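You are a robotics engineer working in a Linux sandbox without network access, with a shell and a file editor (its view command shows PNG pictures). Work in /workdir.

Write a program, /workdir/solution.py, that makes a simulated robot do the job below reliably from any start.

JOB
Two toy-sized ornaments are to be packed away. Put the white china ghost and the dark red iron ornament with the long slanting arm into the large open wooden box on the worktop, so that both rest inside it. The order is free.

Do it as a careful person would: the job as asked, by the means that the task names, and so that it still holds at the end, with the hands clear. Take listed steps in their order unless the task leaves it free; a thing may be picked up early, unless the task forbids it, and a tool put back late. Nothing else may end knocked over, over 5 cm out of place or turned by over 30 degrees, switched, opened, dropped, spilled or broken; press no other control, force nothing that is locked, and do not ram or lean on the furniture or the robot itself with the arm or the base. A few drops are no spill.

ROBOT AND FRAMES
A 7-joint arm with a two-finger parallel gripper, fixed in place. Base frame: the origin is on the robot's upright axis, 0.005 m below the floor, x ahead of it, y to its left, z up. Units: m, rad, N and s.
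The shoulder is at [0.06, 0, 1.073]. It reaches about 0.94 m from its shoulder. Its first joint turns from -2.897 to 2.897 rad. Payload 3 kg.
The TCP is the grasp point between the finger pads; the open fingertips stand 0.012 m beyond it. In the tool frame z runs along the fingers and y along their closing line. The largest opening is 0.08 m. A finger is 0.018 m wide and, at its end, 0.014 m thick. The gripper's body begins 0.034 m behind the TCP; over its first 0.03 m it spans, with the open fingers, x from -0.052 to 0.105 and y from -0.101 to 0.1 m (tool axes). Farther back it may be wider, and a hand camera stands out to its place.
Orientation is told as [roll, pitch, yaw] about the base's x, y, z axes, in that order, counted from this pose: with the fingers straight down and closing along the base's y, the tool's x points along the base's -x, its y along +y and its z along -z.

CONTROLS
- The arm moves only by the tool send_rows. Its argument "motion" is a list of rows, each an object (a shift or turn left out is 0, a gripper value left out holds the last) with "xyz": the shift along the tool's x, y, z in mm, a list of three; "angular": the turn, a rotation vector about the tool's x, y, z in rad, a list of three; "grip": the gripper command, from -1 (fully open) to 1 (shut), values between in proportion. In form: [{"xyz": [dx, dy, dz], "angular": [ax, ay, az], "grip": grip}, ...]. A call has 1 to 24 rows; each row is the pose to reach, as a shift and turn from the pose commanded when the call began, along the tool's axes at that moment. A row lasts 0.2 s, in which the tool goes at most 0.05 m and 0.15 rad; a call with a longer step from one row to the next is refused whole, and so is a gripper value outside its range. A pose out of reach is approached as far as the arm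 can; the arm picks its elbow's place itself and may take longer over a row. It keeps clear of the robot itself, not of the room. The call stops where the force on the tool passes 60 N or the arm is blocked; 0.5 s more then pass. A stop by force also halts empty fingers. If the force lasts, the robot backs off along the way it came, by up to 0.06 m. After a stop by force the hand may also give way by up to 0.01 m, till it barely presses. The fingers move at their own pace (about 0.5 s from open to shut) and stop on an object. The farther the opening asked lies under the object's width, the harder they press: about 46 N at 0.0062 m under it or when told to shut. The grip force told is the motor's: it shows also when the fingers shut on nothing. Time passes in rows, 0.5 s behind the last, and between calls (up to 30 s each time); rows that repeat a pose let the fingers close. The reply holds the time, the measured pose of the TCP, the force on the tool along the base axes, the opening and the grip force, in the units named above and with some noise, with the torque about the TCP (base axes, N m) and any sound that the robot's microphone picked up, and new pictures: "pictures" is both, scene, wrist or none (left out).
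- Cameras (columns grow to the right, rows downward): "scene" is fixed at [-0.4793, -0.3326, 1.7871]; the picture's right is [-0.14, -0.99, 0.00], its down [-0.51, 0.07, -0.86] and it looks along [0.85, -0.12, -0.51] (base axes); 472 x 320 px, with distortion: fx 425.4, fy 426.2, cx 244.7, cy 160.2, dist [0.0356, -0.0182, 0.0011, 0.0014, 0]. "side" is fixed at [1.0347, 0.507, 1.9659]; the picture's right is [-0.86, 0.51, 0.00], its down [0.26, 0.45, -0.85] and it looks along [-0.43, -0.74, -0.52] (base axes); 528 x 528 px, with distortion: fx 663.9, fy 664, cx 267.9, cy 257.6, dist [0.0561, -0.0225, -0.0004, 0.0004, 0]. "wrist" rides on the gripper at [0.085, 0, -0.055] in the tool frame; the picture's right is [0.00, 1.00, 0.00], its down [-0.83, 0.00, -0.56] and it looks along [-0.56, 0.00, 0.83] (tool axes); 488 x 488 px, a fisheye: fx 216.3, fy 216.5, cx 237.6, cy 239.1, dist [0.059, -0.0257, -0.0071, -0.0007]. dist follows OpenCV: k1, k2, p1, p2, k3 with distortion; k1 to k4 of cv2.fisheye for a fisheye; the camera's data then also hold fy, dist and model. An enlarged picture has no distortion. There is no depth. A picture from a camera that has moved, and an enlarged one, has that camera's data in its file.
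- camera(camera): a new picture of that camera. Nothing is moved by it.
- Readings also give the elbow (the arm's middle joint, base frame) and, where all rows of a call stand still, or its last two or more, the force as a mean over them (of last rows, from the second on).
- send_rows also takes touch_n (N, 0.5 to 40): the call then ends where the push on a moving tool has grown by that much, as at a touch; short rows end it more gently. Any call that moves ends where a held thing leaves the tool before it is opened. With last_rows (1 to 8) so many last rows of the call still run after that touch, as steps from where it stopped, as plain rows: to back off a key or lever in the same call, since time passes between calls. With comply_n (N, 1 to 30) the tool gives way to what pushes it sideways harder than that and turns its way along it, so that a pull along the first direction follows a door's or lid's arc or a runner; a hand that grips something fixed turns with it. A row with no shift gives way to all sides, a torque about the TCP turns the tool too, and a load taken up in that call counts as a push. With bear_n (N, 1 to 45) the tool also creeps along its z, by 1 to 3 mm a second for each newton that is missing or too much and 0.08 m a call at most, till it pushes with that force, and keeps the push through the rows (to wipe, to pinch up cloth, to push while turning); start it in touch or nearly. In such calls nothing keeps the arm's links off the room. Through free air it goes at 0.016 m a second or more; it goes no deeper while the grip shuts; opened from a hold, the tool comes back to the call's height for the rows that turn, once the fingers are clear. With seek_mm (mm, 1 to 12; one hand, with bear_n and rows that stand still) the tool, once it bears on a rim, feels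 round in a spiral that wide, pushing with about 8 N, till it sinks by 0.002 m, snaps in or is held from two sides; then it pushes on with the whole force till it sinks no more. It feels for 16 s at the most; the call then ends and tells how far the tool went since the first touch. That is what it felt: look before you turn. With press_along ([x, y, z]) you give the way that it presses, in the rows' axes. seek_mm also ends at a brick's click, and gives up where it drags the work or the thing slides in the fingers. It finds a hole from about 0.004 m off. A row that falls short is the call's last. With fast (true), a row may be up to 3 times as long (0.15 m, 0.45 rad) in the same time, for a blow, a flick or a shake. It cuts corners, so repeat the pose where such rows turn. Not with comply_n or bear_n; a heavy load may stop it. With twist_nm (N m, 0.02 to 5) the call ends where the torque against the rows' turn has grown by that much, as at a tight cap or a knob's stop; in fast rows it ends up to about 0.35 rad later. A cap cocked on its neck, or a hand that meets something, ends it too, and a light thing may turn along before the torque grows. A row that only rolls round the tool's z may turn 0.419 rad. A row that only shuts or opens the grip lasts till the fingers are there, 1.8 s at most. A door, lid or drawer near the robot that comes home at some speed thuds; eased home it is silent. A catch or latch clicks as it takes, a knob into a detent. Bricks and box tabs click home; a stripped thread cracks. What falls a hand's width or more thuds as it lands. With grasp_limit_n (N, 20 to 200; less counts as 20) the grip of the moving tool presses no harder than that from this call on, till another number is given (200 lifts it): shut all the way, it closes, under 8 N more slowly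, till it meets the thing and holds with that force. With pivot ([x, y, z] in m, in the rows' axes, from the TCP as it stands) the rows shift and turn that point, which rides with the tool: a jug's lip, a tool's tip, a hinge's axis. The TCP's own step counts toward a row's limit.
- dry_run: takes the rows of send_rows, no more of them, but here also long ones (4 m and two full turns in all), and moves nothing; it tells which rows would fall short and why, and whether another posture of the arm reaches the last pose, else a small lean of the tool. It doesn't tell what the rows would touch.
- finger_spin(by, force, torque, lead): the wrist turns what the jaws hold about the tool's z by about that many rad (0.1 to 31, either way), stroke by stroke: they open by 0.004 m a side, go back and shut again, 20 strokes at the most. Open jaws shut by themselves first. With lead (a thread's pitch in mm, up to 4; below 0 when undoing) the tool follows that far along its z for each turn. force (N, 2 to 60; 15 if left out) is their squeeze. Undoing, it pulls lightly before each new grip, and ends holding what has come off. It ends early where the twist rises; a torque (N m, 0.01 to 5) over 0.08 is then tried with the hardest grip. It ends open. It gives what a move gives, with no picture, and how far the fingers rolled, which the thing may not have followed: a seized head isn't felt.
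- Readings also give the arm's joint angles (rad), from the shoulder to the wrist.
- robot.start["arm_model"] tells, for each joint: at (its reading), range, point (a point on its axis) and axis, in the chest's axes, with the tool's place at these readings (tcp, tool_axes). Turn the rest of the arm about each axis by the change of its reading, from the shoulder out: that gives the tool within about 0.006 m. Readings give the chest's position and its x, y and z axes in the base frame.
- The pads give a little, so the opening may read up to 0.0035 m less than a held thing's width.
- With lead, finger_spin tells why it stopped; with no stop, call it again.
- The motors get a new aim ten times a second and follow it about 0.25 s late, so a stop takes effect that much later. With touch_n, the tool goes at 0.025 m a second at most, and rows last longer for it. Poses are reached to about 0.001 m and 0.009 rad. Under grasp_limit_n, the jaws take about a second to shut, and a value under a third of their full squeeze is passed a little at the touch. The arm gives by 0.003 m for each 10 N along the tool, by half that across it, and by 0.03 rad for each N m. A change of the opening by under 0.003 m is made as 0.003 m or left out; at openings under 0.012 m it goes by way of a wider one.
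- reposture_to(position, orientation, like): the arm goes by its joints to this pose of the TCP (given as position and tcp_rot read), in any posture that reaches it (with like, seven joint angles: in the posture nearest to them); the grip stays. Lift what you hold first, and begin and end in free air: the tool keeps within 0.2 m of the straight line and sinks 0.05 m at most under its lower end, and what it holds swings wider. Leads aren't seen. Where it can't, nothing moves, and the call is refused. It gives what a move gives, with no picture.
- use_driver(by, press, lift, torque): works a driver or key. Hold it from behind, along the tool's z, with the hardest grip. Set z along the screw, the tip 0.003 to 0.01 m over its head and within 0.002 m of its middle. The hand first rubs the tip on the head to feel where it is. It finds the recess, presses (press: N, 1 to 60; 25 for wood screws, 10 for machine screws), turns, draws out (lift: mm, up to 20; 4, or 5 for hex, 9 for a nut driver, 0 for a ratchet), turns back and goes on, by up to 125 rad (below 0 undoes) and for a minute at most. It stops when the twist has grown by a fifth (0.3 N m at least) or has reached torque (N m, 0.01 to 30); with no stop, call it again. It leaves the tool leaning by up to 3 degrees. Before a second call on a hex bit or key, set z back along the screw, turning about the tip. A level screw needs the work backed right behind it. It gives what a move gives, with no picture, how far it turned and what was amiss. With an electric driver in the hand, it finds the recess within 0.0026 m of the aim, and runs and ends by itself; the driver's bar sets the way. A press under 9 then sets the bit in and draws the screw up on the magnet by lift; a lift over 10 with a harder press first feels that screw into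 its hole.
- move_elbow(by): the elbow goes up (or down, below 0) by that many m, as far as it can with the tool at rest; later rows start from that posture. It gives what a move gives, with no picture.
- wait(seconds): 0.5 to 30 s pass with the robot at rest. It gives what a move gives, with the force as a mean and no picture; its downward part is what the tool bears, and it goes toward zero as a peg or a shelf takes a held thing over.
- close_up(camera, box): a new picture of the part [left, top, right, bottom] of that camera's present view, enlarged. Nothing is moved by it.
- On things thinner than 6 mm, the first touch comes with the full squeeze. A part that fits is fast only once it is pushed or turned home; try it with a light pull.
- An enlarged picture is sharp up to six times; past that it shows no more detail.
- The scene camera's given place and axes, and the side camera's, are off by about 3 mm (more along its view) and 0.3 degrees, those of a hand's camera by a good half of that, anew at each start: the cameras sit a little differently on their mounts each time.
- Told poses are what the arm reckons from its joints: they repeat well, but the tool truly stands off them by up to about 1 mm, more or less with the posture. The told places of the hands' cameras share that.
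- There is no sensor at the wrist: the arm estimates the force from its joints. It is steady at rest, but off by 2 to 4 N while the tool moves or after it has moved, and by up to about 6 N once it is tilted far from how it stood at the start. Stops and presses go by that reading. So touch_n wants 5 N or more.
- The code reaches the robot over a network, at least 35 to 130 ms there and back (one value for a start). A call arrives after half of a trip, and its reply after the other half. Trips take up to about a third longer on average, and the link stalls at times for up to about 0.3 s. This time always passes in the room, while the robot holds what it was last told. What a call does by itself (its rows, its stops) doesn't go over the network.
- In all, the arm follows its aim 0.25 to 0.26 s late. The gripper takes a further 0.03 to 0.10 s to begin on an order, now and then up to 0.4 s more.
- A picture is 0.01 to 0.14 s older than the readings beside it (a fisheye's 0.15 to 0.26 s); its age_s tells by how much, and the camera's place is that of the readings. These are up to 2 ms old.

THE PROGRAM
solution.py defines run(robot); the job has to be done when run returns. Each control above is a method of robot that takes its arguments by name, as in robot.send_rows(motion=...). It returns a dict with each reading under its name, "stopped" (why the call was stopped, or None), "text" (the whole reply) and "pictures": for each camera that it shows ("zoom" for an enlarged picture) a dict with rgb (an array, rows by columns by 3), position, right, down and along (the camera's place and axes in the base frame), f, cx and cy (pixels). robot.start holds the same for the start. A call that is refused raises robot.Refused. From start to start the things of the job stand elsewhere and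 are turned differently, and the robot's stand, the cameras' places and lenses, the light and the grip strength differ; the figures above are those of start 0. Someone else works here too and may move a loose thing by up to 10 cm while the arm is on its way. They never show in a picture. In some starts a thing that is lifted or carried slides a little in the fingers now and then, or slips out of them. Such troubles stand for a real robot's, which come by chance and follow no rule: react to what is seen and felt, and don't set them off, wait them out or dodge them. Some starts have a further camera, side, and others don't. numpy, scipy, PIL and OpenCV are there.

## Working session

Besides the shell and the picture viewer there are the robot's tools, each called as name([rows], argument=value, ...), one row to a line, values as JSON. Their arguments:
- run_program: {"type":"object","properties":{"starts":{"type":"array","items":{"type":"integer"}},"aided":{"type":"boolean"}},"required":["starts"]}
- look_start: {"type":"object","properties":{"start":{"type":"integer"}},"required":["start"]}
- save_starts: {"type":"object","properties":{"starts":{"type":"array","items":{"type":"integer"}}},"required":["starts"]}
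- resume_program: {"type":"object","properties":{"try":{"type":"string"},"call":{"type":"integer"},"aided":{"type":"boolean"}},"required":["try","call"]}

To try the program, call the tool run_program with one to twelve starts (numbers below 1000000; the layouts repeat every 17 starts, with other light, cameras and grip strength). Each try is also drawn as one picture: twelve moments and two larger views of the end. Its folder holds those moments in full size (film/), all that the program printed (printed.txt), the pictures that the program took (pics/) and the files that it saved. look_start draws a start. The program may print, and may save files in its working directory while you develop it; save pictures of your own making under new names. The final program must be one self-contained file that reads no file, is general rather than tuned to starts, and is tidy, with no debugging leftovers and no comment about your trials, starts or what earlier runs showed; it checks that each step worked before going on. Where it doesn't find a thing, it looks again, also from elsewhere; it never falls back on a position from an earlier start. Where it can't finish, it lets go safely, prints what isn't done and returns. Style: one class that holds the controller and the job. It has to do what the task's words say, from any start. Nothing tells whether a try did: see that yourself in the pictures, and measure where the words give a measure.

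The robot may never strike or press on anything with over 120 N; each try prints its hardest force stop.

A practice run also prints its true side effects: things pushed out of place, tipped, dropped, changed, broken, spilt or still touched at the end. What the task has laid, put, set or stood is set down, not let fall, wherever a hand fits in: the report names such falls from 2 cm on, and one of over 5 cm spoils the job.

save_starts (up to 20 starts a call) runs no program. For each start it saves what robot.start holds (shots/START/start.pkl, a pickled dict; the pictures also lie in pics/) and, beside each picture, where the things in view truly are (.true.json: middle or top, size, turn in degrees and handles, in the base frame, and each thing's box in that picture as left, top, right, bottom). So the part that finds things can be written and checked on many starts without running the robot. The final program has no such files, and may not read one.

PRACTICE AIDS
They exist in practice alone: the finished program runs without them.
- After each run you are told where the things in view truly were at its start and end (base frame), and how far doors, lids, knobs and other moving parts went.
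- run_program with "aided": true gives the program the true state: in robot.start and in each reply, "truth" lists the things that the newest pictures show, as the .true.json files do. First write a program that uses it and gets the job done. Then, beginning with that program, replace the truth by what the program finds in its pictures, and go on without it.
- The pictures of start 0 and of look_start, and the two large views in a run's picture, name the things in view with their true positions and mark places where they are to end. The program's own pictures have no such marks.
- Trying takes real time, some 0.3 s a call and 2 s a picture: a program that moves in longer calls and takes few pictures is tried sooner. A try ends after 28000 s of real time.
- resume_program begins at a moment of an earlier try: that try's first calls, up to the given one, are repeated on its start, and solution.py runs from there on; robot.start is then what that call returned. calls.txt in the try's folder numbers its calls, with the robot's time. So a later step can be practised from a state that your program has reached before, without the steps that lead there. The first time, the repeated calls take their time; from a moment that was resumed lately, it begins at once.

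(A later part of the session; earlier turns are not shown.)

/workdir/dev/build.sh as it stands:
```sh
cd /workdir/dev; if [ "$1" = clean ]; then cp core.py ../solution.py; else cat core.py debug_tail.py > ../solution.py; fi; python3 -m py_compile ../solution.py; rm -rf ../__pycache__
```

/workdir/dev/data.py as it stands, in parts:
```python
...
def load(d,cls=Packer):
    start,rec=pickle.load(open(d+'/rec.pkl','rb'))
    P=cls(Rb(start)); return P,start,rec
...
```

```bash
cd /workdir/dev && sed -n 800,1110p core.py
```

```text
        """Groups of grasps that suit the thing as it lies, room or no room: (tool poses, costs, width, opening)."""
        pose, shape = self.things[name], self.shapes[name]
        ways, lean = self.ways(np.arange(3, 80, 9), 15)
        for handle, (spare, depth, grip_cost), side in itertools.product(shape["handles"], self.GRIPS, (1, -1)):
            middle, axis, width, handle_cost, limit = handle
            middle, closing = self.carry(pose, [middle])[0], side * self.unit(np.cross(ways, pose[:3, :3] @ axis))
            tools = self.pose(middle + depth * ways, np.stack([np.cross(closing, ways), closing, ways], -1))
            opening = min(width + spare, self.MAX_OPENING)
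            hand, fingers = self.hand(opening), self.hand(width + 0.012)[:6]
            fits = self.gap_to_thing(self.carry(self.grasp_line(tools)[:, :4], hand[:, :3]), hand[:, 3], name, pose)
            shuts = self.gap_to_thing(self.carry(tools, fingers[:, :3]), fingers[:, 3], name, pose)
            sound = (fits.min(1) > 0.002) & (shuts > 0) & (np.abs(closing @ pose[:3, :3] @ limit) <= 1)
            lever = np.linalg.norm((middle - self.middle(name, pose))[:2])
            costs = handle_cost + grip_cost + 40 * lever + 1.5 * lean ** 2 + 2 * closing[:, 2] ** 2
            yield tools[sound], costs[sound], width, opening

    def grasp_choices(self, name):
        """Grasps that the hand has room for and the arm reaches, as (cost, tool pose, jaws, joints), best first."""
        groups = [(tools, costs + self.grasp_risk(name, tools, *jaws), np.tile(jaws, (len(tools), 1)))
                  for tools, costs, *jaws in self.grasps(name)]
        grasps, costs, jaws = map(np.concatenate, zip(*groups))
        costs += self.variety(name, grasps)
        keep = np.argsort(costs)[:min(360, np.sum(costs < self.UNFIT))]
        if not len(keep):
            return []
        strain, joints = self.postures(self.grasp_line(grasps[keep]), self.joints())
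        choices = zip(costs[keep] + strain, grasps[keep], jaws[keep], joints)
        return sorted((choice for choice in choices if choice[0] < self.UNFIT), key=lambda choice: choice[0])

    def set_down_line(self, tools):
        """Tool poses from above the box down to a set-down, and of the retreat after it."""
        down = [self.pose((0, 0, height)) @ tools for height in np.linspace(self.HOVER, 0, 4)]
        return np.stack(down + [tools @ self.pose((0, 0, -back * self.STANDOFF)) for back in (0.5, 1.0)], -3)

    def set_down_risk(self, name, hold, opening, tools):
        """The cost of how near the hand and the held thing come to their surroundings in these set-downs."""
        lines, spheres = self.set_down_line(tools), self.shapes[name]["spheres"]
        x, y, _ = np.moveaxis(np.abs(self.carry(np.linalg.inv(self.box) @ tools @ hold, spheres[:, :3])), -1, 0)
        room = (np.minimum(self.BOX[1] - x, self.BOX[3] - y) - self.BOX_WALL - spheres[:, 3]).min(-1)
        for other, pose in self.things.items():
            if other != name and pose is not None:
                centres = self.carry(lines[:, 1:4] @ hold, spheres[:, :3])
                room = np.minimum(room, self.gap_to_thing(centres, spheres[:, 3], other, pose).min(1))
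        costs = self.risk(room)
        fit = costs < self.UNFIT
        costs[fit] += self.risk(self.hand_clearance(lines[fit], self.hand(opening), name).min(1, initial=1.0))
        return costs

    def plan_set_down(self, name, hold, opening, pose, near):
        """The best set-down in the box of a thing held like this, as (cost, tool pose, joint angles).

        A thing that was leaning at its pose is set down on the nearest side that it can rest on.
        """
        up, ups = pose[2, :3], self.shapes[name]["rests"][:, 2, :3].copy()
        if self.shapes[name]["round"]:
            ups[:, :2] = np.linalg.norm(ups[:, :2], axis=1, keepdims=True) * self.unit(up[:2] + 1e-9)
        for side in ups[np.argsort(-ups @ up)[:3]]:
            attitude = pose[:3, :3] @ self.turn(self.unit(np.cross(side, up)) * np.arccos(min(side @ up, 1)))
            plan = self.place_in_box(name, hold, opening, attitude, near)
            if plan[0] < self.UNFIT or side @ up > 0.97:
                break
        return plan

    def place_in_box(self, name, hold, opening, attitude, near):
        """Like plan_set_down, for one attitude of the thing; the first thing leaves the middle free."""
        places = self.grid(np.linspace(-0.15, 0.15, 11), np.linspace(-0.09, 0.09, 7), self.BOX_WALL,
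                           np.radians(np.arange(0, 360, 15)))
        rest = self.pose((0, 0, 0), self.box[:3, :3].T @ attitude)
        rest[:3, 3] = (*-self.middle(name, rest)[:2], -self.corners(name, rest)[:, 2].min())
        tools = self.box @ self.level_pose(places) @ rest @ np.linalg.inv(hold)
        costs = self.set_down_risk(name, hold, opening, tools) + self.variety(name, tools)
        if not any(self.inside(other) for other in self.things if other != name):
            costs += 25 * np.maximum(0, 0.11 - np.abs(places[:, 0]))
        reach = np.linalg.norm(tools[:, :3, 3] - 0.2 * tools[:, :3, 2] - self.offsets[0], axis=1)
        order = np.argsort(costs + 20 * np.maximum(0, np.abs(reach - 0.52) - 0.1))
        keep = np.concatenate([order[places[order, 3] == yaw][:4] for yaw in np.unique(places[:, 3])])
        keep = keep[costs[keep] < self.UNFIT]
        if not len(keep):
            return self.UNFIT, None, None
        strain, joints = self.postures(self.set_down_line(tools[keep]), near)
        best = np.argmin(costs[keep] + strain)
        return costs[keep][best] + strain[best], tools[keep][best], joints[best]

    def plan_grasp(self, name):
        """The best grasp from which the thing can also be set down in the box, or None."""
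        pose, tried, least, best = self.things[name], [], self.UNFIT, None
        for cost, grasp, (width, opening), joints in self.grasp_choices(name):
            if len(tried) >= 10 or (len(tried) >= 4 and least < tried[0][0] + 4):
                break
            key = np.r_[grasp[2, :3], 10 * (grasp[:3, 3] - pose[:3, 3])]
            if all(np.linalg.norm(key - other) > 0.12 for _, other in tried):
                tried.append((cost, key))
                cost += self.plan_set_down(name, np.linalg.inv(grasp) @ pose, opening, pose, joints)[0]
                if cost < least:
                    least, best = cost, (grasp, width, opening, joints)
        return best

    def good_shifts(self, name):
        """The level shifts that leave room for most grasps and keep the thing from every edge, with their costs."""
        pose, spheres = self.things[name], self.shapes[name]["spheres"]
        length, bearing = self.grid((0.035, 0.07), np.radians(np.arange(0, 360, 20))).T
        headings = np.c_[np.cos(bearing), np.sin(bearing), 0 * bearing]
        shifts, middle = length[:, None] * headings, self.middle(name, pose)
        centres = self.carry(self.pose(shifts[:, None] * np.linspace(0, 1, 5)[:, None]) @ pose, spheres[:, :3])
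        gaps = self.clearance(centres[..., None, :], spheres[:, 3:], name)
        beyond = middle + shifts + 0.04 * headings
        inward = self.carry(np.linalg.inv(self.kitchen), beyond)[:, 0]
        shifts = shifts[(gaps > np.minimum(gaps[:, :1], 0) - 0.003).all((1, 2))
                        & (self.support_height(beyond) > self.support_height(middle[None]) - 0.02)
                        & ((inward > self.WORKTOP[0] + 0.08) | (headings @ self.kitchen[:3, 0] > 0.3))]
        room = np.full(len(shifts), 0.01)
        for tools, _, _, opening in self.grasps(name):
            gaps = self.working_clearance(self.pose(shifts)[:, None] @ tools[::5], opening, name)
            room += np.exp(np.minimum(0, gaps - self.TOO_TIGHT) / 0.004).sum(1)
        keep = np.argsort(-room)[:16]
        return zip(shifts[keep], 5 * np.log(room.max(initial=0) / room[keep]))

    def nudge_choices(self, name, shift):
        """Tool poses with the shut fingertips behind the thing, as low as may be, to give it this shift; and costs."""
        pose, spheres, hand = self.things[name], self.shapes[name]["spheres"], self.hand(0.0)
        sphere, slope = self.grid(np.arange(len(spheres)), np.radians((0, 30, 50))).T
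        centres, radii = self.carry(pose, spheres[sphere.astype(int), :3]), spheres[sphere.astype(int), 3]
        tips = centres - np.outer((radii + 0.02) * np.cos(slope), self.unit(shift))
        tips[:, 2] += (radii + 0.008) * np.sin(slope)
        offset = tips - self.middle(name, pose)
        costs = 3 * slope + 40 * np.abs(np.cross(offset, self.unit(shift))[:, 2]) + 30 * offset[:, 2]
        keep = self.clearance(tips[:, None], 0.01, name) > 0

        ways, lean = self.ways((3, 22, 44), 45)
        closing = self.unit(np.cross(ways, (1, 0.1, 0)))
        rolls = self.turn(self.grid(0, 0, np.radians(np.arange(0, 360, 45))))
        turns = np.stack([np.cross(closing, ways), closing, ways], -1) @ rolls[:, None]
        tools = self.pose(tips[keep, None, None] - 0.003 * ways, turns)
        costs = costs[keep, None, None] + 2 * lean + 0.5 * self.risk(self.working_clearance(tools, 0.0, name))
        costs += self.UNFIT * (self.gap_to_thing(self.carry(tools, hand[:, :3]), hand[:, 3], name, pose) < 0)
        return tools.reshape(-1, 4, 4), costs.ravel()

    def plan_nudge(self, name):
        """Tool poses that push a hemmed-in thing into the open, and the joint angles for the first."""
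        pose, hand, least, best = self.things[name], self.hand(0.0), self.UNFIT / 2, None
        for shift, shift_cost in self.good_shifts(name):
            tools, costs = self.nudge_choices(name, shift)
            costs += self.variety(name, tools)
            keep = np.argsort(costs)[:min(60, np.sum(costs + shift_cost < least))]
            if not len(keep):
                continue
            lines = self.grasp_line(tools[keep])[:, :4]
            early = self.gap_to_thing(self.carry(lines, hand[:, :3]), hand[:, 3], name, pose).min(1) < 0
            lines = np.concatenate([lines, self.pose(shift) @ lines[:, [3, 1]]], 1)
            tight = self.working_clearance(lines, 0.0, name).min(1) < self.TOO_TIGHT
            strain, joints = self.postures(lines, self.joints())
            costs = shift_cost + costs[keep] + strain + self.UNFIT * (early | tight)
            if costs.min() < least:
                least, best = costs.min(), (lines[np.argmin(costs)], joints[np.argmin(costs)])
        if not best:
            raise RuntimeError(f"the hand can get at the {name} neither to take it nor to push it")
        return best

    def plan_route(self, goal):
        """Joint angles to pass on a clear way to the goal; a held thing stays level, low and off the edge."""
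        start, up, spheres = self.joints(), self.tool()[2, :3], self.hand(self.state["width"])
        if self.held:
            load = self.shapes[self.held]["spheres"]
            centres = self.carry(self.hold, load[:, :3])
            sag = 0.005 + np.linalg.norm(np.cross(up, self.middle(self.held, self.hold)))
            spheres = np.r_[spheres, np.c_[centres, load[:, 3]], np.c_[centres - sag * up, load[:, 3]]]
        shares = np.linspace(0, 1, 11)[1:, None]

        def cost(vias):
            stops = np.concatenate([np.tile(start, (len(vias), 1, 1)), vias, np.tile(goal, (len(vias), 1, 1))], 1)
            legs = np.diff(stops, axis=1)
            frames = self.frames((stops[:, :-1, None] + legs[:, :, None] * shares).reshape(len(vias), -1, 7))
            tools = frames[:, :, 7]
            gaps = np.minimum(self.hand_clearance(tools, spheres), self.link_clearance(frames))
            gone = np.linalg.norm(tools[..., :3, 3] - self.tool()[:3, 3], axis=-1)
            gaps += np.maximum(0, self.TOO_TIGHT + 0.002 - present) * (gone < 0.06)
            total = 3 * np.minimum(self.risk(gaps - 0.01), 12).mean(1) + self.risk(gaps.min(1))
            total += 0.5 * np.linalg.norm(legs, axis=2).sum(1)
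            toll = 3 + 1500 * self.exposure(tools)
            if self.held:
                middles = self.middle(self.held, tools @ self.hold)
                inward = self.carry(np.linalg.inv(self.kitchen), middles)[..., 0]
                toll += 25 * (middles[..., 2] - self.support_height(middles.reshape(-1, 3)).reshape(gaps.shape))
                toll += 120 * np.maximum(0, self.WORKTOP[0] + 0.18 - inward)
                total += 15 * (1 - tools[..., 2, :3] @ up).max(1)
            return total + (toll[:, 1:] * np.linalg.norm(np.diff(tools[..., :3, 3], axis=1), axis=2)).sum(1)

        here = self.frames(start)
        present = min(self.hand_clearance(here[7], spheres), self.link_clearance(here))
        vias = np.linspace(start, goal, 4)[1:3]
        best = cost(vias[None])[0]
        for spread in (0.05, 0.1, 0.04, 0.02, 0.2, 0.1, 0.05, 0.3, 0.1, 0.05, 0.03, 0.02):
            if spread == 0.2 and best < 15 and not self.held:
                break
            seeds = vias + self.random.normal(0, 2 * spread, (50, 1, 7))
            poses = np.tile(self.frames(vias)[:, 7], (50, 1, 1, 1))
            poses[..., :3, 3] += self.random.normal(0, 0.7 * spread, (50, 1, 3))
            poses[..., :3, 3] += self.random.normal(0, 0.7 * spread, (50, 2, 3))
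            if self.held:
                poses[..., :3, :3] = self.turn(np.cross(poses[..., :3, :3] @ up, (0, 0, 1))) @ poses[..., :3, :3]
            else:
                poses[..., :3, :3] = self.turn(self.random.normal(0, 1.5 * spread, (50, 2, 3))) @ poses[..., :3, :3]
            trials = self.solve(poses.reshape(-1, 4, 4), seeds.reshape(-1, 7), 6)[0].reshape(-1, 2, 7)
            costs = cost(trials)
            if costs.min() < best:
                vias, best = trials[np.argmin(costs)], costs.min()
        if best >= self.UNFIT:
            raise RuntimeError("no clear way for the arm")
        return [*vias, goal]

    def plan_look(self, target, distance):
        """Joint angles from which the hand's camera sees this point, from a side it was not yet seen from."""
        pitch, yaw, scale = self.grid((-0.5, -0.25, 0, 0.25, 0.5), np.radians(np.arange(0, 360, 20)),
                                      (0.75, 1.0, 1.25)).T
        turns = self.turn(np.outer(yaw, (0, 0, 1))) @ self.turn(np.outer(pitch, (0, 1, 0))) @ self.FINGERS_DOWN
        rays = turns @ self.SIGHT_LINE
        eyes = target - distance * scale[:, None] * rays
        tools = self.pose(eyes - turns @ self.CAMERA, turns)
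        patch = target + self.grid((-0.04, 0.04), (-0.04, 0.04), 0)
        costs = self.risk(self.hand_clearance(tools, self.hand()) - 0.02) + 3 * np.abs(scale - 1) + pitch ** 2
        costs += 10 * self.hidden(eyes[:, None], patch, self.solids()).mean(1) + 400 * self.exposure(tools)
        for earlier, eye in self.looked[-8:]:
            if np.linalg.norm(earlier - target) < 0.1:
                costs += 4 * np.exp(-np.sum((eyes - eye) ** 2, axis=1) / (0.5 * distance) ** 2)
        keep = np.argsort(costs)[:90]
        strain, joints = self.postures(tools[keep, None], self.joints())
        best = np.argmin(costs[keep] + strain)
        if costs[keep][best] + strain[best] >= self.UNFIT:
            raise RuntimeError("no clear place to look from")
        self.looked.append((target, eyes[keep][best]))
        return joints[best]

    # ------------------------------------------------------------------ moving

    def command(self, control, **arguments):
        """Call a control of the robot, keep its readings and notice when a held thing is gone."""
        try:
            self.state = control(**arguments)
        except self.robot.Refused as refusal:
            raise RuntimeError(f"the robot refused a move: {refusal}") from refusal
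        name = self.held
        if name:
            self.things[name] = self.tool() @ self.hold
            if not (self.gripping() or self.cradling()):
                self.held, self.things[name] = None, self.settle(name, self.things[name])
                raise RuntimeError(f"the {name} slipped out of the fingers")
        return self.state["stopped"]

    @staticmethod
    def attempt(action, *arguments):
        """Try something that the job can go on without; whether it worked."""
        try:
            action(*arguments)
        except RuntimeError as trouble:
            print(f"Setback: {trouble}.")
            return False
        return True

    def gripping(self):
        return self.state["width"] > self.EMPTY and self.state["grasp_force"] > 5

    def cradling(self):
        """Whether the iron's arm has slid behind the shut fingertips and hangs there, hiding them from the camera."""
        view = self.prepare(self.robot.camera(camera="wrist")["pictures"]["wrist"])
        tips = self.carry(self.tool(), self.grid(0.009, np.linspace(-0.01, 0.01, 6), np.linspace(-0.006, 0.008, 5)))
        return self.held == "iron" and np.mean(self.sample(view["red"], self.project(view, tips)) > 0) > 0.6

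    def travel(self, goal):
        """Go to these joint angles, in legs short enough to keep to the planned way."""
        if np.abs(goal - self.joints()).max() < 0.02:
            return
        for stop in self.plan_route(goal):
            legs = int(np.abs(stop - self.joints()).max() / 0.7) + 1
            for joints in np.linspace(self.joints(), stop, legs + 1)[1:]:
                tool = self.frames(joints)[7]
                angles = Rotation.from_matrix(tool[:3, :3] @ self.FINGERS_DOWN).as_euler("xyz")
                stopped = self.command(self.robot.reposture_to, position=tool[:3, 3].tolist(),
                                       orientation=angles.tolist(), like=joints.tolist())
                if stopped:
                    raise RuntimeError(f"the arm was stopped on its way: {stopped}")

    def slide(self, goal, speed, **options):
        """Move the tool straight to a pose at about this speed; tells why it stopped early, if it did."""
        change = np.linalg.inv(self.tool()) @ goal
        shift, twist = change[:3, 3], Rotation.from_matrix(change[:3, :3]).as_rotvec()
        duration = max(np.linalg.norm(shift) / speed, np.linalg.norm(twist) / 0.4)
        shares = np.linspace(0, 1, int(np.clip(np.ceil(duration / self.ROW_TIME), 1, 24)) + 1)[1:]
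        if "touch_n" not in options:
            shares = (shares + shares ** 2 * (3 - 2 * shares)) / 2
        rows = [{"xyz": (1000 * share * shift).tolist(), "angular": (share * twist).tolist()} for share in shares]
        return self.command(self.robot.send_rows, motion=rows, **options)

    def grip(self, *openings):
        rows = [{"grip": float(np.clip(1 - 2 * opening / self.MAX_OPENING, -1, 1))} for opening in openings]
        self.command(self.robot.send_rows, motion=rows)

    # ------------------------------------------------------------------ looking

    def go_and_face(self, target, distance):
        """Point the hand's camera at this target, with the fingers wide open."""
        self.travel(self.plan_look(target, distance))
        if self.state["width"] < self.MAX_OPENING - 0.005:
            self.grip(self.MAX_OPENING)

    def fixed_views(self):
        return [self.prepare(self.robot.camera(camera=name)["pictures"][name])
                for name in self.robot.start["pictures"] if name != "wrist"]

    def hand_view(self):
        self.command(self.robot.wait, seconds=0.5)
        return self.prepare(self.robot.camera(camera="wrist")["pictures"]["wrist"])
```

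```bash
cd /workdir/dev && sed -n 1110,1401p core.py
```

```text
        return self.prepare(self.robot.camera(camera="wrist")["pictures"]["wrist"])

    def find_kitchen(self):
        """Find the kitchen, if need be with the hand raised and turned; gives the views that showed it."""
        views = [self.prepare(picture) for picture in self.robot.start["pictures"].values()]
        for twist in (0.5, -1.0, None):
            self.kitchen, support = self.fit_kitchen(views, self.guess_kitchen(views))
            if support >= self.GOOD_EDGES:
                return views
            if twist:
                self.slide(self.pose((0, 0, 0.03)) @ self.tool() @ self.level_pose((0, 0, 0, twist)), 0.02, touch_n=10)
                views = [self.hand_view()] + self.fixed_views()
        raise RuntimeError("the worktop was not found")

    def find_room(self):
        """Find the kitchen and the box, and refine both from nearer by."""
        views = self.find_kitchen()
        self.tray, self.box = self.kitchen @ self.pose(self.TRAY_SEAT), self.search_box(views)[0]
        for along in (0.2, 0.5, 0.3, 0.7):
            self.attempt(self.go_and_face, self.carry(self.kitchen, [(0.1, along, 0.08)])[0], 0.45)
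            view = self.hand_view()
            self.kitchen = self.fit_kitchen(views + [view] * 2, [self.kitchen])[0]
            self.tray, self.box[2, 3] = self.kitchen @ self.pose(self.TRAY_SEAT), self.kitchen[2, 3]
            if self.update_box(view):
                return self.update_things(view)
        raise RuntimeError("the box was not found")

    def rim_in_sight(self, view, pose, block):
        """The share of an open box's rim that the view shows."""
        rim = self.edges(block, 0.05)[:, :3]
        return self.in_sight(view, self.carry(pose, rim[rim[:, 2] == block[5]]), self.solids()[:1]).mean()

    def update_box(self, view):
        """Follow the box in a hand view, or search for it with all cameras; whether it was well seen."""
        share = self.rim_in_sight(view, self.box, self.BOX)
        if share < self.ENOUGH_IN_SIGHT / 2:
            return False
        pose, support = self.fit_container([view], self.BOX, self.BOX_WALL, [self.box])
        if support < self.GOOD_EDGES or self.shift(pose, self.box) > 0.012:
            pose, support = self.search_box([view] + self.fixed_views())
        elif share < self.ENOUGH_IN_SIGHT:
            return False
        if support >= self.GOOD_EDGES:
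            self.box = pose if pose[:3, 0] @ self.box[:3, 0] > 0 else pose @ self.level_pose((0, 0, 0, np.pi))
        return support >= self.GOOD_EDGES and share >= self.ENOUGH_IN_SIGHT

    def update_tray(self, view):
        """Find the light tray anew in a hand view from nearby, as a falling ornament can shift it."""
        near = np.linalg.norm(self.tray[:3, 3] - view["position"]) < self.CLEAR
        if near and self.rim_in_sight(view, self.tray, self.TRAY) > 0.9 and view["position"][2] > self.tray[2, 3] + 0.1:
            slips = np.arange(-0.06, 0.061, 0.005)
            places = self.grid(slips, slips, 0, 6 * slips) + (*self.TRAY_SEAT, 0)
            guesses = self.guess_container([view], self.TRAY, places)
            pose, support = self.fit_container([view], self.TRAY, self.TRAY_WALL, [self.tray] + guesses)
            if support >= self.GOOD_EDGES:
                self.tray = pose

    def update_things(self, view):
        """Locate each thing that should be in view or is sought; one that has not moved is fitted to two views."""
        for name, last in self.things.items():
            missing = name == self.sought and not self.seen_nearby(name)
            expected = last is not None and self.shows(view, name, last) and self.distance(view, name, last) < 0.5
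            if name == self.held or not (missing or expected):
                continue
            earlier = self.sightings.pop(name, None)
            pose, quality = self.locate(view, name)
            if quality < self.FAIR_MATCH:
                continue
            if earlier and self.shift(pose, last) < 0.04 and self.distance(view, name, pose) < self.NEAR:
                leaning = np.abs(self.shapes[name]["rests"][:, 2, 2] - pose[2, 2]).min() > 1e-6
                both = self.fit_thing([earlier, view], name, pose, 0.003, True, leaning)
                if self.match(view, name, both) > self.match(view, name, pose) - 0.05:
                    pose = both
            self.things[name], self.sightings[name] = pose, view

    def look(self):
        view = self.hand_view()
        self.update_box(view)
        self.update_tray(view)
        self.update_things(view)

    def seen_nearby(self, name):
        return name in self.sightings and self.distance(self.sightings[name], name, self.things[name]) < self.CLEAR

    def seen_well(self, name):
        return self.seen_nearby(name) and self.match(self.sightings[name], name, self.things[name]) > self.SURE_MATCH

    def inspect(self, name, place):
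        """Look at a place, and again from other sides while the thing shows only weakly; whether it was found."""
        for _ in range(3):
            if self.seen_well(name) or not self.attempt(self.go_and_face, place, 0.3):
                break
            self.look()
            if name not in self.sightings:
                break
            place = self.middle(name, self.things[name])
        return self.seen_nearby(name)

    def rise(self):
        """Raise the hand, as far as it has room, over wherever the sought thing may be."""
        tools = self.pose(self.grid(0, 0, np.arange(0, 0.25, 0.02))) @ self.tool()
        gaps = self.hand_clearance(tools, self.hand(self.state["width"]), self.sought)
        step = np.argmax((self.exposure(tools) == 0) | np.r_[gaps[1:] < min(gaps[0], 0.012) - 0.002, True])
        if step and self.strain(tools[None, 1:step + 1], self.joints()[None])[0] < self.UNFIT:
            self.slide(tools[step], 0.05, touch_n=15)

    def find(self, name):
        """Look till the thing is seen from nearby: where it was last, and then at one place after another."""
        places = list(self.carry(self.kitchen, [(0.11, -0.12, 0.36), (0.05, 0.2, 0.05), (0.3, 0.15, 0.05),
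                                                (-0.09, -0.25, 0.05), (0.3, 0.6, 0.05), (0.0, 0.75, 0.05)]))
        places.insert(2, self.box[:3, 3] + (0, 0, 0.1))
        if name == "iron":
            places.append(places.pop(0))
        places.insert(0, places[0])
        if self.things[name] is not None:
            places = [self.middle(name, self.things[name])] * 2 + places
        self.rise()
        if not any(self.inspect(name, place) for place in places):
            raise RuntimeError(f"the {name} was not found")

    # ------------------------------------------------------------------ the job

    def inside(self, name):
        """Whether the thing was seen resting on the box's floor, all of it within the walls."""
        if name not in self.sightings:
            return False
        x, y, z = self.carry(np.linalg.inv(self.box), self.corners(name, self.things[name])).T
        return np.abs(x).max() < self.BOX[1] and np.abs(y).max() < self.BOX[3] and z.min() < self.BOX_WALL + 0.015

    def seen_grasp(self, name, hold, planned, tolerance):
        """Look, and give the tool pose that takes the thing this way where it is now."""
        self.look()
        if name not in self.sightings:
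            raise RuntimeError(f"the {name} is no longer where it was")
        grasp = self.things[name] @ np.linalg.inv(hold)
        if self.shift(grasp, planned) > tolerance:
            raise RuntimeError(f"the {name} is not where the hand expected it")
        return grasp

    def pick(self, name, grasp, width, opening, joints):
        """Close in on the thing in two steps, looking before each, then grip it and lift it."""
        hold = np.linalg.inv(grasp) @ self.things[name]
        self.opening = opening
        if opening < self.MAX_OPENING:
            self.grip(opening)
        self.travel(joints)
        for back, tolerance in ((self.STANDOFF / 2, 0.03), (0.0, 0.015)):
            grasp = self.seen_grasp(name, hold, grasp, tolerance)
            strain = self.strain(self.grasp_line(grasp[None]), self.joints()[None])[0]
            if self.grasp_risk(name, grasp[None], width, opening) + strain >= 1.3 * self.UNFIT:
                raise RuntimeError(f"the {name} needs another grasp")
            if self.slide(grasp @ self.pose((0, 0, -back)), 0.025, touch_n=8):
                self.blocked.append(grasp)
                if self.shift(self.tool(), grasp) > 0.007:
                    raise RuntimeError(f"the hand touched something on its way to the {name}")
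        self.seen_grasp(name, hold, grasp, 0.035)
        self.things[name] = grasp @ hold
        del self.sightings[name]
        self.grip(width + 0.012, width + 0.006, width)
        self.grip(0.0, 0.0)
        if abs(self.state["width"] - width) > 0.012 or not self.gripping():
            raise RuntimeError(f"the fingers did not close on the {name} as they should")
        self.held, self.hold, self.origin = name, np.linalg.inv(self.tool()) @ self.things[name], self.things[name]
        lifted = self.pose((0, 0, self.LIFT)) @ self.tool()
        self.slide(lifted, 0.05)
        self.origin_joints = self.joints()
        if self.tool()[2, 3] < lifted[2, 3] - 0.015:
            self.put_back()
            raise RuntimeError(f"the {name} could not be lifted")

    def nudge(self, name):
        """Push a thing that cannot be gripped where it is out into the open."""
        line, joints = self.plan_nudge(name)
        place = np.linalg.inv(line[3]) @ self.things[name]
        self.opening = 0.0
        self.grip(0.0)
        self.travel(joints)
        self.seen_grasp(name, place, line[3], 0.02)
        del self.sightings[name]
        self.slide(line[3], 0.025, touch_n=6)
        shift = line[4, :3, 3] - line[3, :3, 3]
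        self.blocked.append(line[3])
        if self.shift(self.tool(), line[3]) < 0.012:
            self.slide(self.pose(shift) @ self.tool(), 0.02, touch_n=15)
        self.slide(self.tool() @ self.pose((0, 0, -self.STANDOFF)), 0.05)

    def put(self, name):
        """Carry the held thing over a free place in the box, check that place and set it down there."""
        cost, planned, joints = self.plan_set_down(name, self.hold, self.opening, self.origin, self.joints())
        if cost >= self.UNFIT:
            raise RuntimeError(f"no clear place for the {name} in the box")
        place = np.linalg.inv(self.box) @ planned
        self.travel(joints)
        self.look()
        aim = self.box @ place
        line = self.set_down_line(aim[None])
        cost = self.set_down_risk(name, self.hold, self.opening, aim[None]) + self.strain(line, self.joints()[None])[0]
        if self.shift(aim, planned) > 0.04 or cost[0] >= self.UNFIT:
            raise RuntimeError(f"the place for the {name} has changed")
        if self.shift(line[0, 0], self.tool()) > 0.01:
            self.slide(line[0, 0], 0.06)
        self.set_down(aim)
        self.look()

    def set_down(self, aim):
        """Lower the held thing to about this tool pose, till it is felt to rest, and let go of it."""
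        name, above = self.held, self.tool()
        if not self.slide(self.pose((0, 0, 0.025)) @ aim, 0.025, touch_n=10):
            for _ in range(3):
                height = self.tool()[2, 3]
                self.slide(self.pose((0, 0, -0.02)) @ aim, 0.01, touch_n=5)
                if self.tool()[2, 3] < aim[2, 3] + 0.012 or self.tool()[2, 3] > height - 0.003:
                    break
        if self.tool()[2, 3] > aim[2, 3] + 0.035:
            self.slide(above, 0.05)
            raise RuntimeError(f"the {name} met something on its way down")
        self.held, width = None, self.state["width"]
        self.grip(width + 0.004, width + 0.012)
        self.grip(self.opening)
        self.slide(self.tool() @ self.pose((0, 0, -self.STANDOFF)), 0.06)

    def put_back(self):
        """Set the held thing down where it was taken from or, failing that, right under the hand."""
        if self.attempt(self.travel, self.origin_joints):
            self.attempt(self.set_down, self.origin @ np.linalg.inv(self.hold))
        if self.held:
            self.set_down(self.settle(self.held, self.things[self.held]) @ np.linalg.inv(self.hold))

    def free_hand(self):
        """After a setback: open the empty hand, and draw it back where it is near something and has room."""
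        if self.state["width"] < self.opening - 0.005:
            self.grip(self.opening)
        tool = self.tool()
        ways = np.array([tool @ self.pose((0, 0, -0.08)), self.pose((0, 0, 0.06)) @ tool, tool])
        hand = self.hand(self.opening)
        gaps = self.hand_clearance(ways, hand, self.sought)
        if self.things[self.sought] is not None:
            centres = self.carry(ways, hand[:, :3])
            gaps = np.minimum(gaps, self.gap_to_thing(centres, hand[:, 3], self.sought, self.things[self.sought]))
        costs = self.strain(ways[:, None], np.tile(self.joints(), (3, 1)))[0] + self.risk(gaps) + (0, 3, 3)
        if gaps[2] < self.ROOMY and np.argmin(costs) < 2:
            self.slide(ways[np.argmin(costs)], 0.025, touch_n=15)

    def take(self, name):
        """Pick the thing up or, where there is no room for that, push it to where there is."""
        plan = self.plan_grasp(name)
        if plan:
            self.pick(name, *plan)
        else:
            self.nudge(name)

    def recover(self, name):
        """Count a setback, and get the hand empty and free for another attempt or for the end."""
        self.setbacks[name] += 1
        self.sightings.pop(name, None)
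        if self.held:
            self.attempt(self.put_back)
        if not self.held:
            self.attempt(self.free_hand)

    def pack(self, name):
        """Bring one thing into the box, finding it anew after each attempt."""
        self.sought = name
        for attempts_left in range(self.ATTEMPTS, -1, -1):
            if not self.held:
                if not self.attempt(self.find, name) or self.inside(name) or not attempts_left:
                    return
                self.attempt(self.take, name)
            if not any(self.held and self.attempt(self.put, name) for _ in range(3)):
                self.recover(name)

    def confirm(self):
        """Draw the hand well clear of the box and look into it."""
        self.go_and_face(self.box[:3, 3] + (0, 0, 0.1), 0.32)
        self.look()

    def run(self):
        if not self.attempt(self.find_room):
            print("Not done: neither ornament was packed.")
            return
        for _ in range(self.ROUNDS):
            for name in self.things:
                self.pack(self.held or name)
            if not self.held and self.attempt(self.confirm) and all(map(self.inside, self.things)):
                print("Both ornaments rest in the box.")
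                return
        left = [f"the {name} was not seen in the box" for name in self.things if not self.inside(name)]
        print(f"Not done: {' and '.join(left) or 'the last check of the box failed'}.")


def run(robot):
    Packer(robot).run()
```

```bash
cd /workdir/dev && bash build.sh && cat lg.sh && ls /workdir
```

```text
# usage: lg.sh run [from] [to]  -- compact log
grep -E "LOOK|SETBACK|PICK|PUT|DROP|NUDGE|stopped" /workdir/runs/$1/log.txt | sed 's/| ghost None//; s/ tilt 0\/0//g; s/iron old[^|]*| //; s/| ghost old[^|]*//; s/; the commanded pose.*//; s/, /,/g' | cut -c1-170 | sed -n "${2:-1},${3:-999}p"
dev
pics
runs
shots
solution.py
start0
viz
```

run_program(starts=[116,112])

```text
start 116: the program ran to its end; ended at 153 s after 105 calls; force stops 0; side effects: none; picture: runs/017_start116/film.png
truly, at the start (base frame, m): china ghost ornament middle [0.653, 0.317, 1.28], turned -59.0 degrees; fruit crate middle [0.348, 0.734, 0.954], turned 152.0 degrees; antique stirrer ornament middle [0.424, 0.313, 0.963], turned -28.0 degrees
truly, at the end (base frame, m): china ghost ornament middle [0.403, 0.707, 0.983], turned 1.0 degrees; fruit crate middle [0.348, 0.734, 0.954], turned 152.0 degrees; antique stirrer ornament middle [0.24, 0.783, 0.972], turned 133.0 degrees; iron spider ornament middle [0.536, 0.601, 1.499], turned 47.0 degrees
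truly, parts that move: microwave door turns from 0 (shut) to 100 (open) degrees: 0 at the start, 0 to 0 on the way, 0 at the end; cutlery chest top drawer slides from 0 (shut) to 360 (open) mm: 0 at the start, 0 to 0 on the way, 0 at the end; microwave turntable turns from 0 (shut) to 360 (open) degrees: 0 at the start, 0 to 0 on the way, -0 at the end; cutlery chest second drawer slides from 0 (shut) to 360 (open) mm: 0 at the start, 0 to 0 on the way, 0 at the end; baking cupboard right drawer slides from 0 (shut) to 360 (open) mm: 0 at the start, 0 to 0 on the way, 0 at the end
Setback: the iron could not be lifted.
Both ornaments rest in the box.

start 112: the program ran to its end; ended at 160 s after 108 calls; force stops 0; side effects: none; picture: runs/017_start112/film.png
truly, at the start (base frame, m): china ghost ornament middle [0.275, -0.63, 1.276], turned 153.0 degrees; fruit crate middle [0.791, -0.327, 0.95], turned -130.0 degrees; antique stirrer ornament middle [0.44, -0.265, 0.96], turned -56.0 degrees; iron spider ornament middle [0.603, -0.466, 1.496], turned -39.0 degrees
truly, at the end (base frame, m): china ghost ornament middle [0.857, -0.255, 0.979], turned -180.0 degrees; fruit crate middle [0.791, -0.327, 0.95], turned -130.0 degrees; antique stirrer ornament middle [0.721, -0.422, 0.969], turned 35.0 degrees; iron spider ornament middle [0.603, -0.466, 1.496], turned -39.0 degrees; driftwood ornament middle [0.878, -0.205, 1.612], turned -39.0 degrees
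truly, parts that move: microwave door turns from 0 (shut) to 100 (open) degrees: 0 at the start, 0 to 0 on the way, 0 at the end; cutlery chest top drawer slides from 0 (shut) to 360 (open) mm: 0 at the start, 0 to 0 on the way, 0 at the end; baking cupboard right drawer slides from 0 (shut) to 360 (open) mm: 0 at the start, 0 to 0 on the way, 0 at the end; cutlery chest second drawer slides from 0 (shut) to 360 (open) mm: 0 at the start, 0 to 0 on the way, 0 at the end; microwave turntable turns from 0 (shut) to 360 (open) degrees: 0 at the start, 0 to 0 on the way, 0 at the end; microwave timer dial turns from 0 (shut) to 240 (open) degrees: 0 at the start, 0 to 0 on the way, 0 at the end
Setback: the ghost slipped out of the fingers.
Both ornaments rest in the box.
```

```bash
cd /workdir && sed -n 1,75p runs/017_start116/log.txt | cut -c1-190
```

```text
3.8 call   [0.362, 0.102, 1.419] F [-0.5, -1.7, 0.0] w 0.0799 0.1 0.018 
5.1 call   [0.38, 0.234, 1.365] F [-0.6, -1.3, -0.2] w 0.0799 0.0 0.021 
6.2 call   [0.341, 0.312, 1.295] F [-0.2, -0.9, -0.1] w 0.0799 0.0 0.003 
7.3 call   [0.342, 0.312, 1.295] F [-0.5, -0.9, 1.1] w 0.0799 0.1   mean force: [-0.42, -0.93, 1.13]
  LOOK 0: iron new q0.97 d0.40 k[-0.03, 0.1, 0.05] | ghost None | box
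PICK iron lean 30 roll -30 h [0.022 0.    0.087] open 0.080 risk 0.1
11.2 call   [0.388, 0.31, 1.18] F [-1.5, 1.2, -0.7] w 0.0799 0.1 0.007 
12.2 call   [0.386, 0.319, 1.097] F [-0.9, 0.1, -0.6] w 0.0799 0.1 0.004 
13.2 call   [0.379, 0.321, 1.07] F [-0.3, -0.1, -2.6] w 0.0799 0.0 0.01 
14.3 call   [0.379, 0.321, 1.07] F [-0.5, -0.2, -2.8] w 0.0799 0.1   mean force: [-0.45, -0.26, -2.69]
  LOOK 1: iron new q0.96 d0.20 k[-0.03, 0.1, 0.05] | ghost None | box
17.2 call 9 8 [0.399, 0.31, 1.035] F [0.6, -0.8, -0.8] w 0.0799 0.0  
18.3 call   [0.4, 0.31, 1.035] F [0.0, -2.2, -0.8] w 0.0799 0.1   mean force: [0.09, -2.18, -0.88]
  LOOK 2: iron new q0.95 d0.17 k[-0.03, 0.09, 0.05] | ghost None | box
21.4 call 10 8 [0.422, 0.3, 0.993] F [0.6, -0.4, 0.5] w 0.0799 0.1  
22.5 call   [0.422, 0.3, 0.993] F [0.4, -0.3, 0.7] w 0.0799 0.1   mean force: [0.45, -0.38, 0.59]
  LOOK 3: iron new q0.90 d0.13 k[-0.03, 0.1, 0.05] | ghost None | box
24.6 call 3  [0.421, 0.299, 0.991] F [-0.7, 0.2, -0.9] w 0.0265 15.9   mean force: [0.06, -0.49, 0.76]
25.6 call 2  [0.422, 0.299, 0.99] F [-0.4, 0.0, -5.4] w 0.0246 46.6   mean force: [-0.68, -0.44, -3.98]
27.0 call 5  [0.423, 0.298, 1.006] F [-0.3, 0.0, -13.2] w 0.0027 55.8  stopped in row 3: the held thing left the tool; the commanded pose is now the measured one stopped in row 3: the held t
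28.2 call 2 10 [0.42, 0.3, 1.019] F [-1.5, -0.9, -11.9] w 0.0025 56.3  
32.7 call 24 5 [0.422, 0.299, 0.986] F [-0.8, -0.6, -10.6] w 0.0025 56.0  stopped in row 19: the force on the tool changed by as much as was asked; the commanded pose now lies on the row's l
34.1 call 2  [0.422, 0.298, 0.984] F [1.0, -0.1, -8.5] w 0.0148 2.1   mean force: [0.09, -0.91, -9.41]
36.1 call 1  [0.422, 0.299, 0.984] F [1.2, 0.4, 0.9] w 0.0799 0.0   mean force: [1.03, 0.37, 0.77]
38.2 call 8  [0.382, 0.322, 1.063] F [0.5, -0.3, -0.6] w 0.0799 0.0  
SETBACK the iron could not be lifted
42.8 call 11 15 [0.382, 0.322, 1.163] F [0.9, 0.7, -0.9] w 0.0799 0.1  
44.0 call   [0.387, 0.305, 1.161] F [-0.5, -0.9, -1.3] w 0.0799 0.0 0.004 
44.9 call   [0.391, 0.293, 1.162] F [1.2, -1.2, -1.2] w 0.0799 0.1 0.003 
45.8 call   [0.392, 0.286, 1.167] F [0.0, -1.5, -0.6] w 0.0799 0.1 0.006 
46.9 call   [0.392, 0.286, 1.167] F [0.1, -1.4, -0.4] w 0.0799 0.0   mean force: [-0.05, -1.39, -0.5]
  LOOK 4: iron new q0.97 d0.30 k[-0.03, 0.1, 0.05] | ghost None | box
PICK iron lean 39 roll -30 h [0.022 0.    0.087] open 0.080 risk 0.1
50.0 call   [0.388, 0.314, 1.119] F [-1.2, -1.0, -0.6] w 0.0799 0.0 0.006 
51.1 call   [0.391, 0.356, 1.071] F [0.8, -1.3, 1.0] w 0.0799 0.0 0.038 
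52.2 call   [0.399, 0.358, 1.058] F [-0.9, -0.7, -1.2] w 0.0799 0.1 0.011 
53.2 call   [0.399, 0.358, 1.057] F [-1.4, -1.0, -1.2] w 0.0799 0.1   mean force: [-1.41, -0.93, -1.37]
  LOOK 5: iron new q0.97 d0.19 k[-0.03, 0.1, 0.06] | ghost None | box
56.0 call 8 8 [0.408, 0.331, 1.032] F [0.0, -0.6, 0.0] w 0.0799 0.1  
57.1 call   [0.408, 0.331, 1.033] F [0.1, -0.7, -0.1] w 0.0799 0.0   mean force: [0.05, -0.71, -0.01]
  LOOK 6: iron new q0.97 d0.17 k[-0.03, 0.1, 0.05] | ghost None | box
60.3 call 10 8 [0.414, 0.304, 0.996] F [-3.5, 1.1, -0.6] w 0.0799 0.0  
61.4 call   [0.414, 0.304, 0.996] F [-1.9, 0.1, -0.4] w 0.0799 0.0   mean force: [-1.92, 0.17, -0.41]
  LOOK 7: iron new q0.98 d0.14 k[-0.03, 0.1, 0.05] | ghost None | box
63.4 call 3  [0.414, 0.304, 0.996] F [-1.5, 1.0, -1.2] w 0.027 15.8   mean force: [-1.91, 0.64, -0.75]
64.3 call 2  [0.414, 0.304, 0.996] F [-1.2, 1.1, -1.1] w 0.027 55.8   mean force: [-1.29, 1.05, -1.04]
65.8 call 5  [0.414, 0.304, 1.04] F [-0.9, 0.2, -13.9] w 0.027 55.7  
PUT iron
67.7 call   [0.413, 0.367, 1.09] F [0.0, 0.5, -12.5] w 0.027 55.5 0.16 
69.0 call   [0.392, 0.429, 1.155] F [0.7, 0.1, -13.5] w 0.027 55.9 0.033 
70.3 call   [0.418, 0.544, 1.142] F [0.0, -1.1, -11.0] w 0.027 56.4 0.079 
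71.7 call   [0.44, 0.642, 1.13] F [-0.3, -1.7, -12.0] w 0.027 56.1 0.019 
73.0 call   [0.327, 0.737, 1.086] F [-0.9, 0.2, -12.4] w 0.027 56.6 0.007 
74.3 call   [0.253, 0.794, 1.111] F [0.6, -3.3, -12.4] w 0.027 55.7 0.022 
75.3 call   [0.253, 0.794, 1.111] F [0.8, -1.7, -10.1] w 0.027 55.9   mean force: [0.78, -1.84, -10.22]
  LOOK 8: iron held q0.00 d0.14 | ghost None | box
80.4 call 17 10 [0.252, 0.794, 1.026] F [-0.2, -2.4, -12.5] w 0.027 55.9  
83.6 call 23 5 [0.252, 0.793, 1.006] F [-0.5, -1.2, -10.6] w 0.027 55.7  stopped in row 13: the force on the tool changed by as much as was asked; the commanded pose now lies on the row's li
85.5 call 2  [0.252, 0.793, 1.005] F [-2.5, 0.7, 1.2] w 0.0388 0.0   mean force: [-2.4, -0.03, -0.07]
86.4 call 1  [0.252, 0.793, 1.005] F [-2.5, 0.6, 1.2] w 0.0795 0.1   mean force: [-2.48, 0.55, 1.22]
88.6 call 8  [0.251, 0.737, 1.075] F [-2.4, -1.1, 0.7] w 0.0795 0.1  
89.6 call   [0.251, 0.736, 1.075] F [-2.5, -1.7, 0.4] w 0.0795 0.1   mean force: [-2.55, -1.73, 0.44]
  LOOK 9: iron new q0.93 d0.20 k[0.18, 0.55, 0.06] | ghost None | box
95.5 call 9 15 [0.251, 0.736, 1.154] F [-1.6, -1.3, 0.7] w 0.0795 0.1  
97.4 call   [0.202, 0.679, 1.22] F [0.4, -2.4, -0.1] w 0.0795 0.0 0.022 
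98.6 call   [0.169, 0.636, 1.15] F [-1.1, -0.4, -1.1] w 0.0795 0.0 0.022 
100.1 call   [0.414, 0.521, 1.203] F [-0.9, -1.5, -1.0] w 0.0795 0.1 0.025 
101.7 call   [0.492, 0.37, 1.36] F [-1.1, 0.3, -0.1] w 0.0795 0.2 0.059 
103.3 call   [0.61, 0.146, 1.431] F [1.0, -0.3, -0.1] w 0.0795 0.1 0.026 
104.3 call   [0.61, 0.146, 1.431] F [0.5, -1.0, 0.1] w 0.0795 0.0   mean force: [0.47, -0.98, 0.12]
  LOOK 10: iron old q0.00 d0.92 | ghost new q0.94 d0.33 k[0.12, -0.07, 0.36] | box
PICK ghost lean 39 roll -0 h [0.    0.    0.097] open 0.080 risk 0.0
110.8 call   [0.617, 0.192, 1.416] F [-0.3, 0.5, -1.8] w 0.0795 0.0 0.02 
111.8 call   [0.618, 0.238, 1.399] F [0.9, 1.3, -0.9] w 0.0795 0.2 0.036 
112.8 call   [0.614, 0.278, 1.378] F [0.3, 0.0, -1.0] w 0.0795 0.2 0.047 
```

```bash
cd /workdir && ls runs | tr '\n' ' ' | cut -c1-3000; echo; ls runs/017_start116; cat > dev/d1.py <<'E'
import pickle,numpy as np,sys
st,rec=pickle.load(open('/workdir/runs/017_start116/rec.pkl','rb'))
for i,r in enumerate(rec[:8]):
    p=r['things']['iron']; c=p[:3,:3]@(0.0085,0,0.054)+p[:3,3]
    print(i,((c-[0.424,0.313,0.963])*1000).round(1),np.degrees(np.arctan2(p[1,0],p[0,0])).round(1),'base z',p[2,3].round(4),'kitchen z',r['kitchen'][2,3].round(4), 'cam',np.round(r['pic']['position'],3))
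E
python3 dev/d1.py
```

```text
002_start3 003_start14 003_start16 003_start3 004_start4 005_start7 007_start4 008_start0 008_start1 008_start2 008_start3 008_start4 008_start5 009_start10 009_start11 009_start12 009_start13 009_start14 009_start15 009_start16 009_start6 009_start7 009_start8 009_start9 010_start17 010_start18 010_start19 010_start20 010_start21 010_start22 010_start23 010_start24 010_start25 011_start20 011_start23 011_start26 011_start27 011_start28 011_start29 011_start30 011_start31 012_start26 012_start28 012_start29 012_start32 012_start33 012_start34 012_start35 012_start36 013_start102 013_start103 013_start104 013_start105 013_start106 013_start107 013_start108 013_start109 013_start110 013_start111 013_start112 013_start113 014_start112 015_start114 015_start115 015_start116 015_start117 015_start118 015_start420017 015_start5101 015_start5102 015_start5105 015_start73311 015_start888888 015_start999001 016_start116 017_start112 017_start116 

calls.txt
film
film.png
log.txt
pics
printed.txt
rec.pkl
solution.py
0 [ 0.3 -2.3 -3.9] -117.9 base z 0.9051 kitchen z 0.9051 cam [0.294 0.23  1.326]
1 [ 0.6 -2.2  0.7] -117.9 base z 0.9097 kitchen z 0.9051 cam [0.318 0.259 1.119]
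2 [ 3.5 -1.  -2. ] -117.9 base z 0.907 kitchen z 0.9051 cam [0.338 0.249 1.084]
3 [ 3.3 -0.4  0. ] -118.3 base z 0.909 kitchen z 0.9051 cam [0.36  0.238 1.042]
4 [-3.4  2.8 -7.6] -121.7 base z 0.9014 kitchen z 0.9051 cam [0.328 0.232 1.221]
5 [-3.7  1.9  1.3] -122.8 base z 0.9101 kitchen z 0.9051 cam [0.336 0.335 1.132]
6 [-3.2  2.   0.4] -122.4 base z 0.9092 kitchen z 0.9051 cam [0.346 0.31  1.108]
7 [-3.1  2.6  0.7] -122.8 base z 0.9095 kitchen z 0.9051 cam [0.353 0.282 1.071]
```

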